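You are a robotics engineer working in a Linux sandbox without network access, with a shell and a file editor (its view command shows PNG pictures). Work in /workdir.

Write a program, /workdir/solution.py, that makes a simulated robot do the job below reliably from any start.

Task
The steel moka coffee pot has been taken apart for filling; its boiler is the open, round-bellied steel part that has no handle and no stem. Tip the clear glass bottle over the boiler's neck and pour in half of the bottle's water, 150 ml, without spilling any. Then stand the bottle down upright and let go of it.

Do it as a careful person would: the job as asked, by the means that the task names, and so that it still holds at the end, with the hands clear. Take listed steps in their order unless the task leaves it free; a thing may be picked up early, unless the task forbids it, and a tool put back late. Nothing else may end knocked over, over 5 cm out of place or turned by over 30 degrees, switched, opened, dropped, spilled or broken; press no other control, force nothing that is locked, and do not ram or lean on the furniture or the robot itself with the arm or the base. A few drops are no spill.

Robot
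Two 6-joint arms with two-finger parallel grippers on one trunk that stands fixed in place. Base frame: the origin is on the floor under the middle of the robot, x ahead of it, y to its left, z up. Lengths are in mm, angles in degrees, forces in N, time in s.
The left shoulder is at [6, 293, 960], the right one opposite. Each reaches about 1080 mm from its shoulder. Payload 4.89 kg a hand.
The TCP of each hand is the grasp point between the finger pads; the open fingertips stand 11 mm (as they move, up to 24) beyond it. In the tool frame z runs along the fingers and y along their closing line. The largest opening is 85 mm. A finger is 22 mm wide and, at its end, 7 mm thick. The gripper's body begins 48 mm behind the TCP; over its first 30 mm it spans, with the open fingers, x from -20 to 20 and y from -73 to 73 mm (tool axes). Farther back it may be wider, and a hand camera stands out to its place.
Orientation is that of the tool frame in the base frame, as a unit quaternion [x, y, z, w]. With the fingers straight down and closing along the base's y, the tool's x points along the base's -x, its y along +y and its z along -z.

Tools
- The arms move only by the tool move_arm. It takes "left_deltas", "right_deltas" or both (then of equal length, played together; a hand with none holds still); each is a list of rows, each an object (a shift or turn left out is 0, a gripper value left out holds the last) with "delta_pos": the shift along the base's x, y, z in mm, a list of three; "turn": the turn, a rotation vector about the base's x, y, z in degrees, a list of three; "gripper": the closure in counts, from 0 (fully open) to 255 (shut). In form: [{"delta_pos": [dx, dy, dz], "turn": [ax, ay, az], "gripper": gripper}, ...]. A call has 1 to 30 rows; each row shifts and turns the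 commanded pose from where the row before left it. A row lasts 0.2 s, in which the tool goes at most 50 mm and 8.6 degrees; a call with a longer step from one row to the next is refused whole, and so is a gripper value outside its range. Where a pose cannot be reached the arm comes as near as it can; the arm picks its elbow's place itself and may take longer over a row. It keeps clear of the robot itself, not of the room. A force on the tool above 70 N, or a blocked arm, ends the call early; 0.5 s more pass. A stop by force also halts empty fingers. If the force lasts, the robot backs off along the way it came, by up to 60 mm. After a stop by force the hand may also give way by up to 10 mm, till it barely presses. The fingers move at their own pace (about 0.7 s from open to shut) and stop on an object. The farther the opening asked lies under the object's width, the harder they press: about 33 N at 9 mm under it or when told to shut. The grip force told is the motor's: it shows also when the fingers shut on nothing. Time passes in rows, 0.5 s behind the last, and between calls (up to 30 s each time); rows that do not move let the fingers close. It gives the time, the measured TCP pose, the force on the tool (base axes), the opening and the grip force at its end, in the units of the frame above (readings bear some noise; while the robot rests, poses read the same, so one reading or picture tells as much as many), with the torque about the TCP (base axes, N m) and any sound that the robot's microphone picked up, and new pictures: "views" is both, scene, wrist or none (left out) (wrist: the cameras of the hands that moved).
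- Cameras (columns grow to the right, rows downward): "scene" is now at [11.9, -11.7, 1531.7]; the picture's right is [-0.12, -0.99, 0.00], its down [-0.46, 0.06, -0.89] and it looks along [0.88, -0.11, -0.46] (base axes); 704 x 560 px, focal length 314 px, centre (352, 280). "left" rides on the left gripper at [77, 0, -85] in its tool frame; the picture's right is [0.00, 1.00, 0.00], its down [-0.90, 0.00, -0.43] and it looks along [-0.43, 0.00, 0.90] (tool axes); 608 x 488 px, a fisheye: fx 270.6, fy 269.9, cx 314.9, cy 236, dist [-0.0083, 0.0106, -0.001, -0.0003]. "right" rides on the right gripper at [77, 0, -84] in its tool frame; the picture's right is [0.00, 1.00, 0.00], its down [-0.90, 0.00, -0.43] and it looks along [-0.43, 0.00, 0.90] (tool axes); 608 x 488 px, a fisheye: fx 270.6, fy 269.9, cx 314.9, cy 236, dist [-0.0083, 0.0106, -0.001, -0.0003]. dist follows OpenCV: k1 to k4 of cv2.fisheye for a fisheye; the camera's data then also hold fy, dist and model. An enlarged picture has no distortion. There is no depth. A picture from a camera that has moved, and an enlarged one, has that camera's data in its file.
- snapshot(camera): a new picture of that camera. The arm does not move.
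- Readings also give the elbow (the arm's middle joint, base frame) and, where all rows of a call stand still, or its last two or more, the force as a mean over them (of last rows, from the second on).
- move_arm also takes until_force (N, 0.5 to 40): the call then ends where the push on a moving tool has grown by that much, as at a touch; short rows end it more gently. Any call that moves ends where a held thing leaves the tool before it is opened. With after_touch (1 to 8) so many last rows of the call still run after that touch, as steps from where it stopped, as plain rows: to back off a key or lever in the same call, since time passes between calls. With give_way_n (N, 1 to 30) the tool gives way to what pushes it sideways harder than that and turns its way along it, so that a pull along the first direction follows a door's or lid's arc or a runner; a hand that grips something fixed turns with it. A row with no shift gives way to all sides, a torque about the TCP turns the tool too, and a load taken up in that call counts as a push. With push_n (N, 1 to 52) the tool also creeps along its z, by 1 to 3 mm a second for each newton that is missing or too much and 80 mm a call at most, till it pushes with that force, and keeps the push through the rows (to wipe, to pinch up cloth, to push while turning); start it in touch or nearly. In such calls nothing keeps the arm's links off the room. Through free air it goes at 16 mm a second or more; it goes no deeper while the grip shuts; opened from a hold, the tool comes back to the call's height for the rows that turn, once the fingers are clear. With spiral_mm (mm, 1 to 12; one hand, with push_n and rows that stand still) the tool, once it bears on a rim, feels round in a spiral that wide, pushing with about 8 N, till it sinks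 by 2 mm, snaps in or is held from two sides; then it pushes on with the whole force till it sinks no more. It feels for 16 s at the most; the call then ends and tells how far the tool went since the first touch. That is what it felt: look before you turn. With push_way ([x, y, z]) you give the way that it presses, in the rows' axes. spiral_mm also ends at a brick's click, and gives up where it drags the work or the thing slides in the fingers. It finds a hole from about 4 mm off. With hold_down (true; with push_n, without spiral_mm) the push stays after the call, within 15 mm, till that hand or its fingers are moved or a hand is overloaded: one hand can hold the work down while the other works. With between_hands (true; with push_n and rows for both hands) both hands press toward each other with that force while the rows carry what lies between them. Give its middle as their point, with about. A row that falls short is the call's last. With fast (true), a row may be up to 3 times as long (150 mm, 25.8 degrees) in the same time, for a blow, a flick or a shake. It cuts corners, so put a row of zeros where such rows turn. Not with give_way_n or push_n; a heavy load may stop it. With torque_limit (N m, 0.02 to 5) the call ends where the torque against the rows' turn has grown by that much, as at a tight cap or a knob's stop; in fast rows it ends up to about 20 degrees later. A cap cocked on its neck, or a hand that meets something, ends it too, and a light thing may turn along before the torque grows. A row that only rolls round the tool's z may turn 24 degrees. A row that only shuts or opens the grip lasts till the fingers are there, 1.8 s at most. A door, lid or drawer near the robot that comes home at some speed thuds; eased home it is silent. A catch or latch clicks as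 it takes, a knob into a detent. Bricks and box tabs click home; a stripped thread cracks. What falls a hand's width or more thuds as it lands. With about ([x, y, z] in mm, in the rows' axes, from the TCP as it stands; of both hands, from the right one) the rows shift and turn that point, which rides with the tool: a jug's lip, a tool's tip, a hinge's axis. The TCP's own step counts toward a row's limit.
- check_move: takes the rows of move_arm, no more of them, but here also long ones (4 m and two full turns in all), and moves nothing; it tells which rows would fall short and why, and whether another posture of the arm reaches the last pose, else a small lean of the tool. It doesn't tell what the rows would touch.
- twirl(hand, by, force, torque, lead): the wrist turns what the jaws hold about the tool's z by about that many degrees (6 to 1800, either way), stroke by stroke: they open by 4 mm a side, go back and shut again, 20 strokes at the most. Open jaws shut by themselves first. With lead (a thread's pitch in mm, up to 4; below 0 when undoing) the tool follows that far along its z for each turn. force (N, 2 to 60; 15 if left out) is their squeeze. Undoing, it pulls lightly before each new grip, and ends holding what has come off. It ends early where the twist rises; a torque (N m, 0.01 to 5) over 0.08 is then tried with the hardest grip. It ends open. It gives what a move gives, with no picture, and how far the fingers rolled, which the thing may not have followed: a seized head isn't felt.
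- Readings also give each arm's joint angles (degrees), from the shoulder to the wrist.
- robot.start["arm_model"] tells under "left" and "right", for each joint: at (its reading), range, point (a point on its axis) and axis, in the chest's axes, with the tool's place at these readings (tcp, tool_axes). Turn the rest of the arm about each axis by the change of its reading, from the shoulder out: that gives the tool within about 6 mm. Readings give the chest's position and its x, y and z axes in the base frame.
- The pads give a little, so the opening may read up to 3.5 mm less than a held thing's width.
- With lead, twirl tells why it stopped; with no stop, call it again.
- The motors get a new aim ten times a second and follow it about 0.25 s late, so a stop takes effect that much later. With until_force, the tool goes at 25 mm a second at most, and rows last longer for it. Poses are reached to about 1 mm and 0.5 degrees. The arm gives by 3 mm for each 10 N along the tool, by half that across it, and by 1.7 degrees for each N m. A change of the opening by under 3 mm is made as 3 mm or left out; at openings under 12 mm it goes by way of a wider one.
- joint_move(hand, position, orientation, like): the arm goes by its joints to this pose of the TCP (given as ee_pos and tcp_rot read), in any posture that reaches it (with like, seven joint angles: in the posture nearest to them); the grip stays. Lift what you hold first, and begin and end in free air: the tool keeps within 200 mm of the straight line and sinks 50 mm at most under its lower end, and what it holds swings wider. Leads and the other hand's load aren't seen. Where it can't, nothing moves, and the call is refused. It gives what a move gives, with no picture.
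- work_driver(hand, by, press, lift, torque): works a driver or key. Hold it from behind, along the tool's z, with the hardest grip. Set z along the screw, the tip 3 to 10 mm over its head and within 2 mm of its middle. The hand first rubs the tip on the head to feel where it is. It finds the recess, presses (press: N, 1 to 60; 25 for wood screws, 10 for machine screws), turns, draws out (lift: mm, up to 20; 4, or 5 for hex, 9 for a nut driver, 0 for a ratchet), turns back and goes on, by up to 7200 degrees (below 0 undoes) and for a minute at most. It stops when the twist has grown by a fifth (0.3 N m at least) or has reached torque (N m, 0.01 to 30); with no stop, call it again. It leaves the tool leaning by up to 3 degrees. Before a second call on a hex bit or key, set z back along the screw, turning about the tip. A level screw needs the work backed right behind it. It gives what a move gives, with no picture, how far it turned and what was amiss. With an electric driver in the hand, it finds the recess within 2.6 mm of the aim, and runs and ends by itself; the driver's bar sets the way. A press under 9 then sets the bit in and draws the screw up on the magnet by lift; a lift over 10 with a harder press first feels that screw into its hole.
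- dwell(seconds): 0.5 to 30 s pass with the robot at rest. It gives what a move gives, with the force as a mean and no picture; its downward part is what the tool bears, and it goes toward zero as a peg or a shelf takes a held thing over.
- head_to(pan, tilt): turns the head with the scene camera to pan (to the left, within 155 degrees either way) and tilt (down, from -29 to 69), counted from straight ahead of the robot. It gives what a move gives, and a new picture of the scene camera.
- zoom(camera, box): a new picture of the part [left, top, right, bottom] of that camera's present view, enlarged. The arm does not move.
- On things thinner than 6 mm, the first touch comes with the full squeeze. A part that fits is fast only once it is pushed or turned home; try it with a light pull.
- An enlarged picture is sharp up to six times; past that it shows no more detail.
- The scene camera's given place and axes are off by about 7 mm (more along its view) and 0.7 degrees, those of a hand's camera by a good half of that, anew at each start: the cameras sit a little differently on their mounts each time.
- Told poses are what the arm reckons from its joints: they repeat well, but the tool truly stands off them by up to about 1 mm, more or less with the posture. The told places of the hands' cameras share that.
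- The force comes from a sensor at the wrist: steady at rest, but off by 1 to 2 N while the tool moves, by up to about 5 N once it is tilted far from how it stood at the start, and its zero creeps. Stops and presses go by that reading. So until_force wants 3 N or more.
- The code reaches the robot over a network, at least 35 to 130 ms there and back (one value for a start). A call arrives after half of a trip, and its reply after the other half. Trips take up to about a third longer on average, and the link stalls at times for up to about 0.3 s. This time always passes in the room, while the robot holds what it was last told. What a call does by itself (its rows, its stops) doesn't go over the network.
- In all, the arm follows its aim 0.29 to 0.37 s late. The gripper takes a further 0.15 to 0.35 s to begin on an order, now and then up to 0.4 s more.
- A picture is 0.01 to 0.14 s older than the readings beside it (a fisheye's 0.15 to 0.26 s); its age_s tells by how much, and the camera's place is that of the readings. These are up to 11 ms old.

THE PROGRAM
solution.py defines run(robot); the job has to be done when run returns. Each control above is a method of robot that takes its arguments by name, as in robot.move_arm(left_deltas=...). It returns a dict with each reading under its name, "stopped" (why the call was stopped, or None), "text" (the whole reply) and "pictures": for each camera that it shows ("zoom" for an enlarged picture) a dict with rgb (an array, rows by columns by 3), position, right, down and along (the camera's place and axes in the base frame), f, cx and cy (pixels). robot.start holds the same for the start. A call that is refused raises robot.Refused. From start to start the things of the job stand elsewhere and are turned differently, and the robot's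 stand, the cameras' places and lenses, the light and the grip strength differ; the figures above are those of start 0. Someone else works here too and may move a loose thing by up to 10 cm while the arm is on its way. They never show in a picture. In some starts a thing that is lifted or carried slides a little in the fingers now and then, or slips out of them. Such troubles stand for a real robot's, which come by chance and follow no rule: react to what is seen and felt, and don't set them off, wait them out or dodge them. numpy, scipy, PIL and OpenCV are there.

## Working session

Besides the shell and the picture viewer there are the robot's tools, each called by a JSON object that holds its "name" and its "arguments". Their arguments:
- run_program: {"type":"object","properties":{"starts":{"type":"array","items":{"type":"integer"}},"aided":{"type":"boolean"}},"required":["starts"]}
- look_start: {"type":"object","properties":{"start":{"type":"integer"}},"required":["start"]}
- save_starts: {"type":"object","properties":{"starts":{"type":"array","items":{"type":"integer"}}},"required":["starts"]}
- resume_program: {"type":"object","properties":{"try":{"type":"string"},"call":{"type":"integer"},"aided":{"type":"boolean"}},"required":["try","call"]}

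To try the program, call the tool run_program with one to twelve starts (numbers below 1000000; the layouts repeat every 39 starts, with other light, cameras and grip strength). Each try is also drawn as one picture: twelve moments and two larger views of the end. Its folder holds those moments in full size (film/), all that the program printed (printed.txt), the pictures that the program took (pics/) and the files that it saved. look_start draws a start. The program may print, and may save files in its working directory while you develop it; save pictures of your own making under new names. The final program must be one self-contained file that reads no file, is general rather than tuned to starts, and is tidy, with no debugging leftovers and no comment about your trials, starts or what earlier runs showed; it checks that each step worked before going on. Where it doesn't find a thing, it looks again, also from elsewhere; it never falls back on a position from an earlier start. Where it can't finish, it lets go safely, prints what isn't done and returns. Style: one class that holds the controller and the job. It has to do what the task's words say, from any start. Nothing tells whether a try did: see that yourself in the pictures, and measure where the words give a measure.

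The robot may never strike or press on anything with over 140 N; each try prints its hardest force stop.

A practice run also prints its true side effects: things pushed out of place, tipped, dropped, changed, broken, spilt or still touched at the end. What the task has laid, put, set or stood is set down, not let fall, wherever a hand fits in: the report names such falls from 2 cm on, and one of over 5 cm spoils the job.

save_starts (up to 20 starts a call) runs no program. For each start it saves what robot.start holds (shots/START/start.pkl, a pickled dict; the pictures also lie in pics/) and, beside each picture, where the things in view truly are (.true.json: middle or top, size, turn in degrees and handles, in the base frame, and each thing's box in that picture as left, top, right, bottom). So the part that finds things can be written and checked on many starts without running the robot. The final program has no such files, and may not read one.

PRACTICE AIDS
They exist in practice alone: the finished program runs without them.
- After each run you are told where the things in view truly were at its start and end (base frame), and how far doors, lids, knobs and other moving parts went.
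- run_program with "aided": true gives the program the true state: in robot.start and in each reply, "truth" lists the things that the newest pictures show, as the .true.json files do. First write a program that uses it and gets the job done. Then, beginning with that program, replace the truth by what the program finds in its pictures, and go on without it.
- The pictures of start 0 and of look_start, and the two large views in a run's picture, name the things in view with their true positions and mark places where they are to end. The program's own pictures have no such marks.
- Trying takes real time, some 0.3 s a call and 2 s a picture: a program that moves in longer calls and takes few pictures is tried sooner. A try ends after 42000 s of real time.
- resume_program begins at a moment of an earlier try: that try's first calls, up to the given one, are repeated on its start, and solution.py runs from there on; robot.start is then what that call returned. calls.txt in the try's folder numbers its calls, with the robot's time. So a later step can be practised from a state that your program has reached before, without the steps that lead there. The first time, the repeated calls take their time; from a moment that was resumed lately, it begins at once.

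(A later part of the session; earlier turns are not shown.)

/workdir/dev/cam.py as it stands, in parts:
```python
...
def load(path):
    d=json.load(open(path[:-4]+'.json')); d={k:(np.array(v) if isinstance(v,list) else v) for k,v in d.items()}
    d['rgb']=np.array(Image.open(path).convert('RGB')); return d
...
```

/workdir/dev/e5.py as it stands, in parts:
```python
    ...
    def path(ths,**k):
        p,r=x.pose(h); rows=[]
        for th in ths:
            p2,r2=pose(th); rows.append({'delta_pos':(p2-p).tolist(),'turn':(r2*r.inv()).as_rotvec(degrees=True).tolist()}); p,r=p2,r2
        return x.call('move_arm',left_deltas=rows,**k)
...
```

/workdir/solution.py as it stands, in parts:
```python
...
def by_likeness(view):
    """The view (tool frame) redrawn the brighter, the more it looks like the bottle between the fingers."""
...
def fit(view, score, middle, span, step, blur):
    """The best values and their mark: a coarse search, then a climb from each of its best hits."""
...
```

View /workdir/dev/sheet_6013.png

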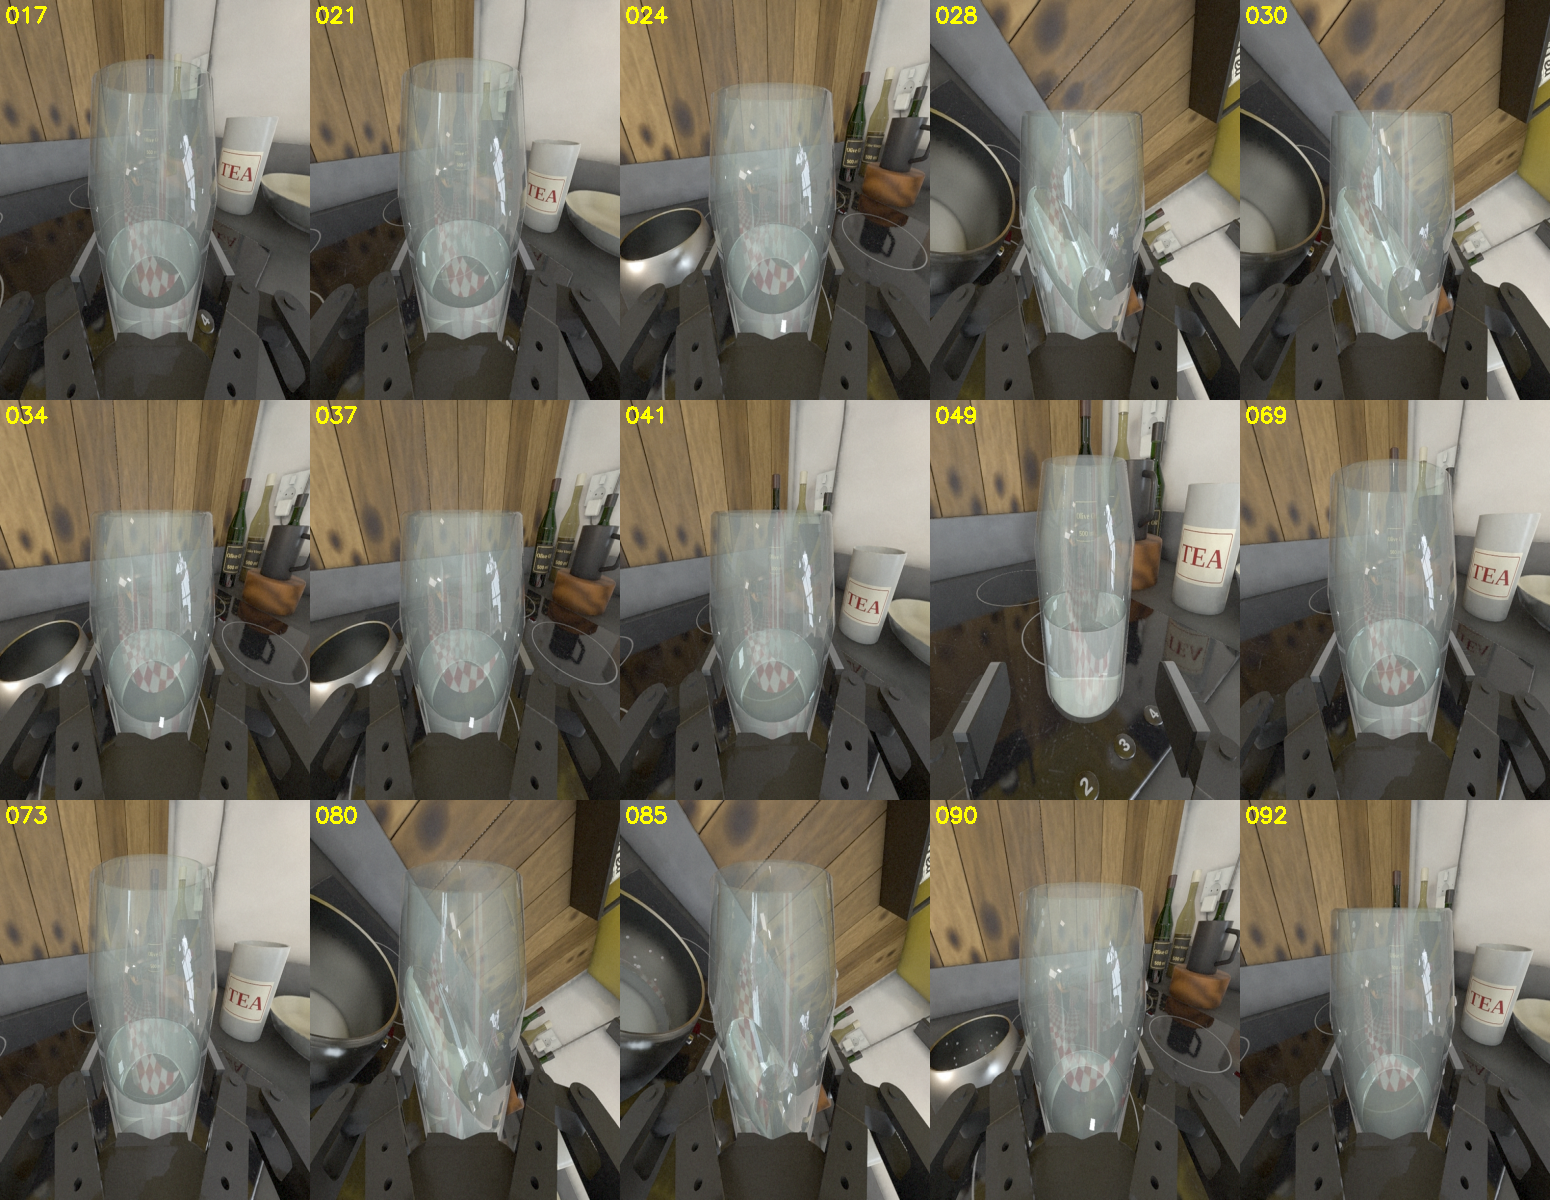

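View /workdir/dev/sheet_11144.png

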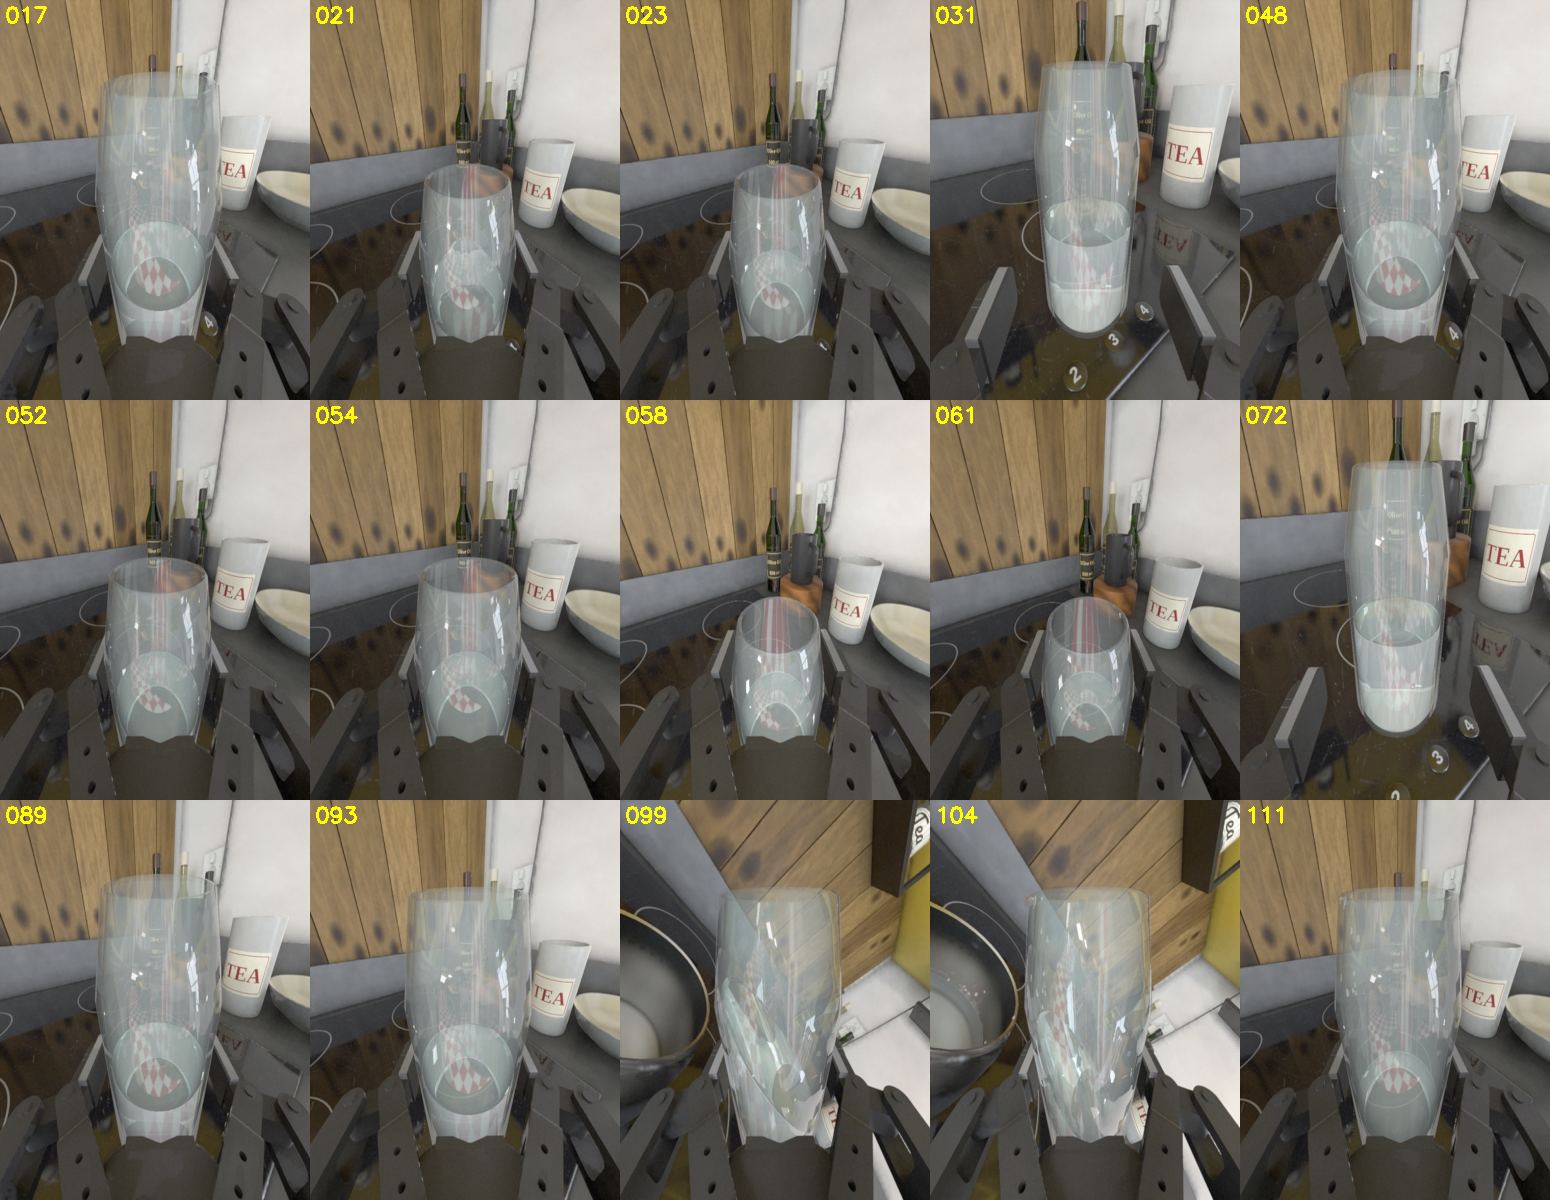

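```bash
cd /workdir && cat > /tmp/slides.py <<'E'
import sys, glob, json, cv2, numpy as np
sys.path.insert(0,'/workdir')
sys.dont_write_bytecode=True
import solution as S
from multiprocessing import Pool
AX=np.array([[0,1,0],[-0.903,0,-0.43],[-0.43,0,0.903]])
def one(d):
    out=[]
    shift=None
    for p in sorted(glob.glob(d+'/pics/*_zoom.png')):
        j=json.load(open(p[:-3]+'json'))
        if abs(j['f']-249.6)>25: continue
        rgb=cv2.imread(p)[...,::-1]
        if rgb.shape[0]<rgb.shape[1]*1.15: continue
        v={**j,'position':np.array([77.0,0,-85]),'axes':AX,'image':np.log(rgb.astype(np.float32)+25)}
        if shift is None:
            shift,m=S.fit(v,S.fingers_score,np.zeros(3),(12,9,15),(1.5,1.5,1.5),2.5)
        v['position']=v['position']+shift
        (x,_,z,lean),mark=S.fit(S.by_likeness(v),S.held_score,np.array([65.0,0,2,0]),(33,0.8,16,9),(1.5,0.8,2,3),2.0)
        out.append(f"{p[-12:-9]}:{x:.0f}({mark:.2f})")
    return d,out
with Pool(6) as P:
    for d,o in P.map(one,sorted(glob.glob('runs/020_start*'))): print(d[14:],' '.join(o))
E
timeout 500 python3 /tmp/slides.py; echo; for s in 4005 9055 10089 1001; do echo "== $s"; awk '{printf "%s ", $4}' runs/020_start$s/calls.txt; echo; done
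```

```text
1001 
10089 
11144 
12233 
2002 
3003 
4005 
5008 
6013 
7021 
8034 
9055 

== 4005
joint_move move_arm zoom move_arm zoom snapshot move_arm zoom snapshot move_arm zoom move_arm move_arm zoom move_arm move_arm zoom move_arm zoom snapshot move_arm zoom snapshot move_arm move_arm zoom dwell move_arm zoom dwell move_arm zoom dwell move_arm zoom dwell move_arm move_arm move_arm move_arm zoom move_arm zoom move_arm 
== 9055
joint_move move_arm zoom move_arm zoom snapshot move_arm zoom snapshot move_arm zoom move_arm move_arm zoom move_arm move_arm zoom move_arm zoom snapshot move_arm zoom snapshot move_arm move_arm zoom move_arm zoom move_arm zoom move_arm zoom move_arm move_arm move_arm move_arm zoom move_arm zoom move_arm 
== 10089
joint_move move_arm zoom move_arm zoom snapshot move_arm zoom snapshot move_arm zoom move_arm move_arm zoom move_arm move_arm zoom move_arm zoom snapshot move_arm zoom snapshot move_arm move_arm zoom move_arm zoom move_arm zoom move_arm zoom move_arm move_arm move_arm move_arm zoom move_arm zoom move_arm 
== 1001
joint_move move_arm zoom move_arm zoom snapshot move_arm zoom snapshot move_arm zoom move_arm move_arm zoom move_arm move_arm zoom move_arm zoom snapshot move_arm zoom snapshot move_arm move_arm zoom move_arm zoom move_arm zoom move_arm zoom move_arm move_arm move_arm move_arm zoom move_arm 
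```

```bash
cd /workdir && python3 -c "
import cv2,json,glob
for p in sorted(glob.glob('runs/020_start6013/pics/*_zoom.png'))[:8]:
    print(p[-12:],cv2.imread(p).shape,json.load(open(p[:-3]+'json'))['f'])
"; sed -i "s/if abs(j\['f'\]-249.6)>25: continue/pass/; s/if rgb.shape\[0\]<rgb.shape\[1\]\*1.15: continue/if abs(j['f']-F(d))>0.5: continue/; s/^def one(d):/def F(d): return json.load(open(d+'\/pics\/017_zoom.json'))['f']\ndef one(d):/" /tmp/slides.py; timeout 550 python3 /tmp/slides.py
```

```text
004_zoom.png (608, 608, 3) 278.1
006_zoom.png (608, 608, 3) 390.0
010_zoom.png (608, 608, 3) 390.0
014_zoom.png (608, 608, 3) 390.0
017_zoom.png (608, 608, 3) 249.6
021_zoom.png (608, 608, 3) 249.6
024_zoom.png (608, 608, 3) 249.6
028_zoom.png (608, 608, 3) 249.6
1001 017:87(0.54) 021:87(0.45) 023:87(0.38) 027:87(0.44) 033:87(0.41) 035:87(0.38) 038:87(0.38) 040:87(0.47)
10089 017:90(0.45) 021:90(0.39) 024:85(0.52) 028:85(0.50) 033:85(0.49) 035:84(0.52) 038:85(0.52) 040:82(0.49)
11144 017:89(0.43) 021:49(0.49) 023:49(0.49) 048:89(0.44) 052:56(0.51) 054:56(0.51) 058:27(0.40) 061:27(0.43) 089:89(0.47) 093:86(0.39) 096:86(0.43) 099:86(0.43) 104:86(0.43) 107:86(0.43) 109:86(0.44) 111:86(0.42)
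12233 017:87(0.45) 021:88(0.37) 024:88(0.41) 028:88(0.46) 033:88(0.45) 035:88(0.43) 038:88(0.43) 040:88(0.43)
2002 017:88(0.45) 021:89(0.35) 024:88(0.47) 028:85(0.47) 033:85(0.47) 035:85(0.47) 038:85(0.47) 040:85(0.50)
3003 017:88(0.37) 021:88(0.37) 023:88(0.44) 027:88(0.45) 033:88(0.44) 035:88(0.40) 038:88(0.42) 040:88(0.40)
4005 017:88(0.44) 021:88(0.43) 024:88(0.50) 028:84(0.48) 033:77(0.42) 037:78(0.49) 040:78(0.49) 044:73(0.44)
5008 017:89(0.45) 021:89(0.40) 024:89(0.43) 028:89(0.44) 033:89(0.45) 035:89(0.41) 038:89(0.42) 040:89(0.40)
6013 017:88(0.48) 021:88(0.46) 024:84(0.43) 028:78(0.47) 030:78(0.46) 034:78(0.50) 037:78(0.50) 041:78(0.50) 069:88(0.46) 073:89(0.39) 076:88(0.44) 080:88(0.49) 085:88(0.44) 087:84(0.41) 090:84(0.40) 092:79(0.51)
7021 017:89(0.47) 021:89(0.47) 024:89(0.50) 028:89(0.48) 033:89(0.49) 035:89(0.51) 038:89(0.52) 040:89(0.49)
8034 017:87(0.39) 021:87(0.33) 023:87(0.39) 027:87(0.40) 033:87(0.40) 035:87(0.41) 038:87(0.43) 040:88(0.42)
9055 017:90(0.46) 021:90(0.48) 024:84(0.46) 028:84(0.46) 033:84(0.46) 035:84(0.49) 038:84(0.48) 040:84(0.43)
```

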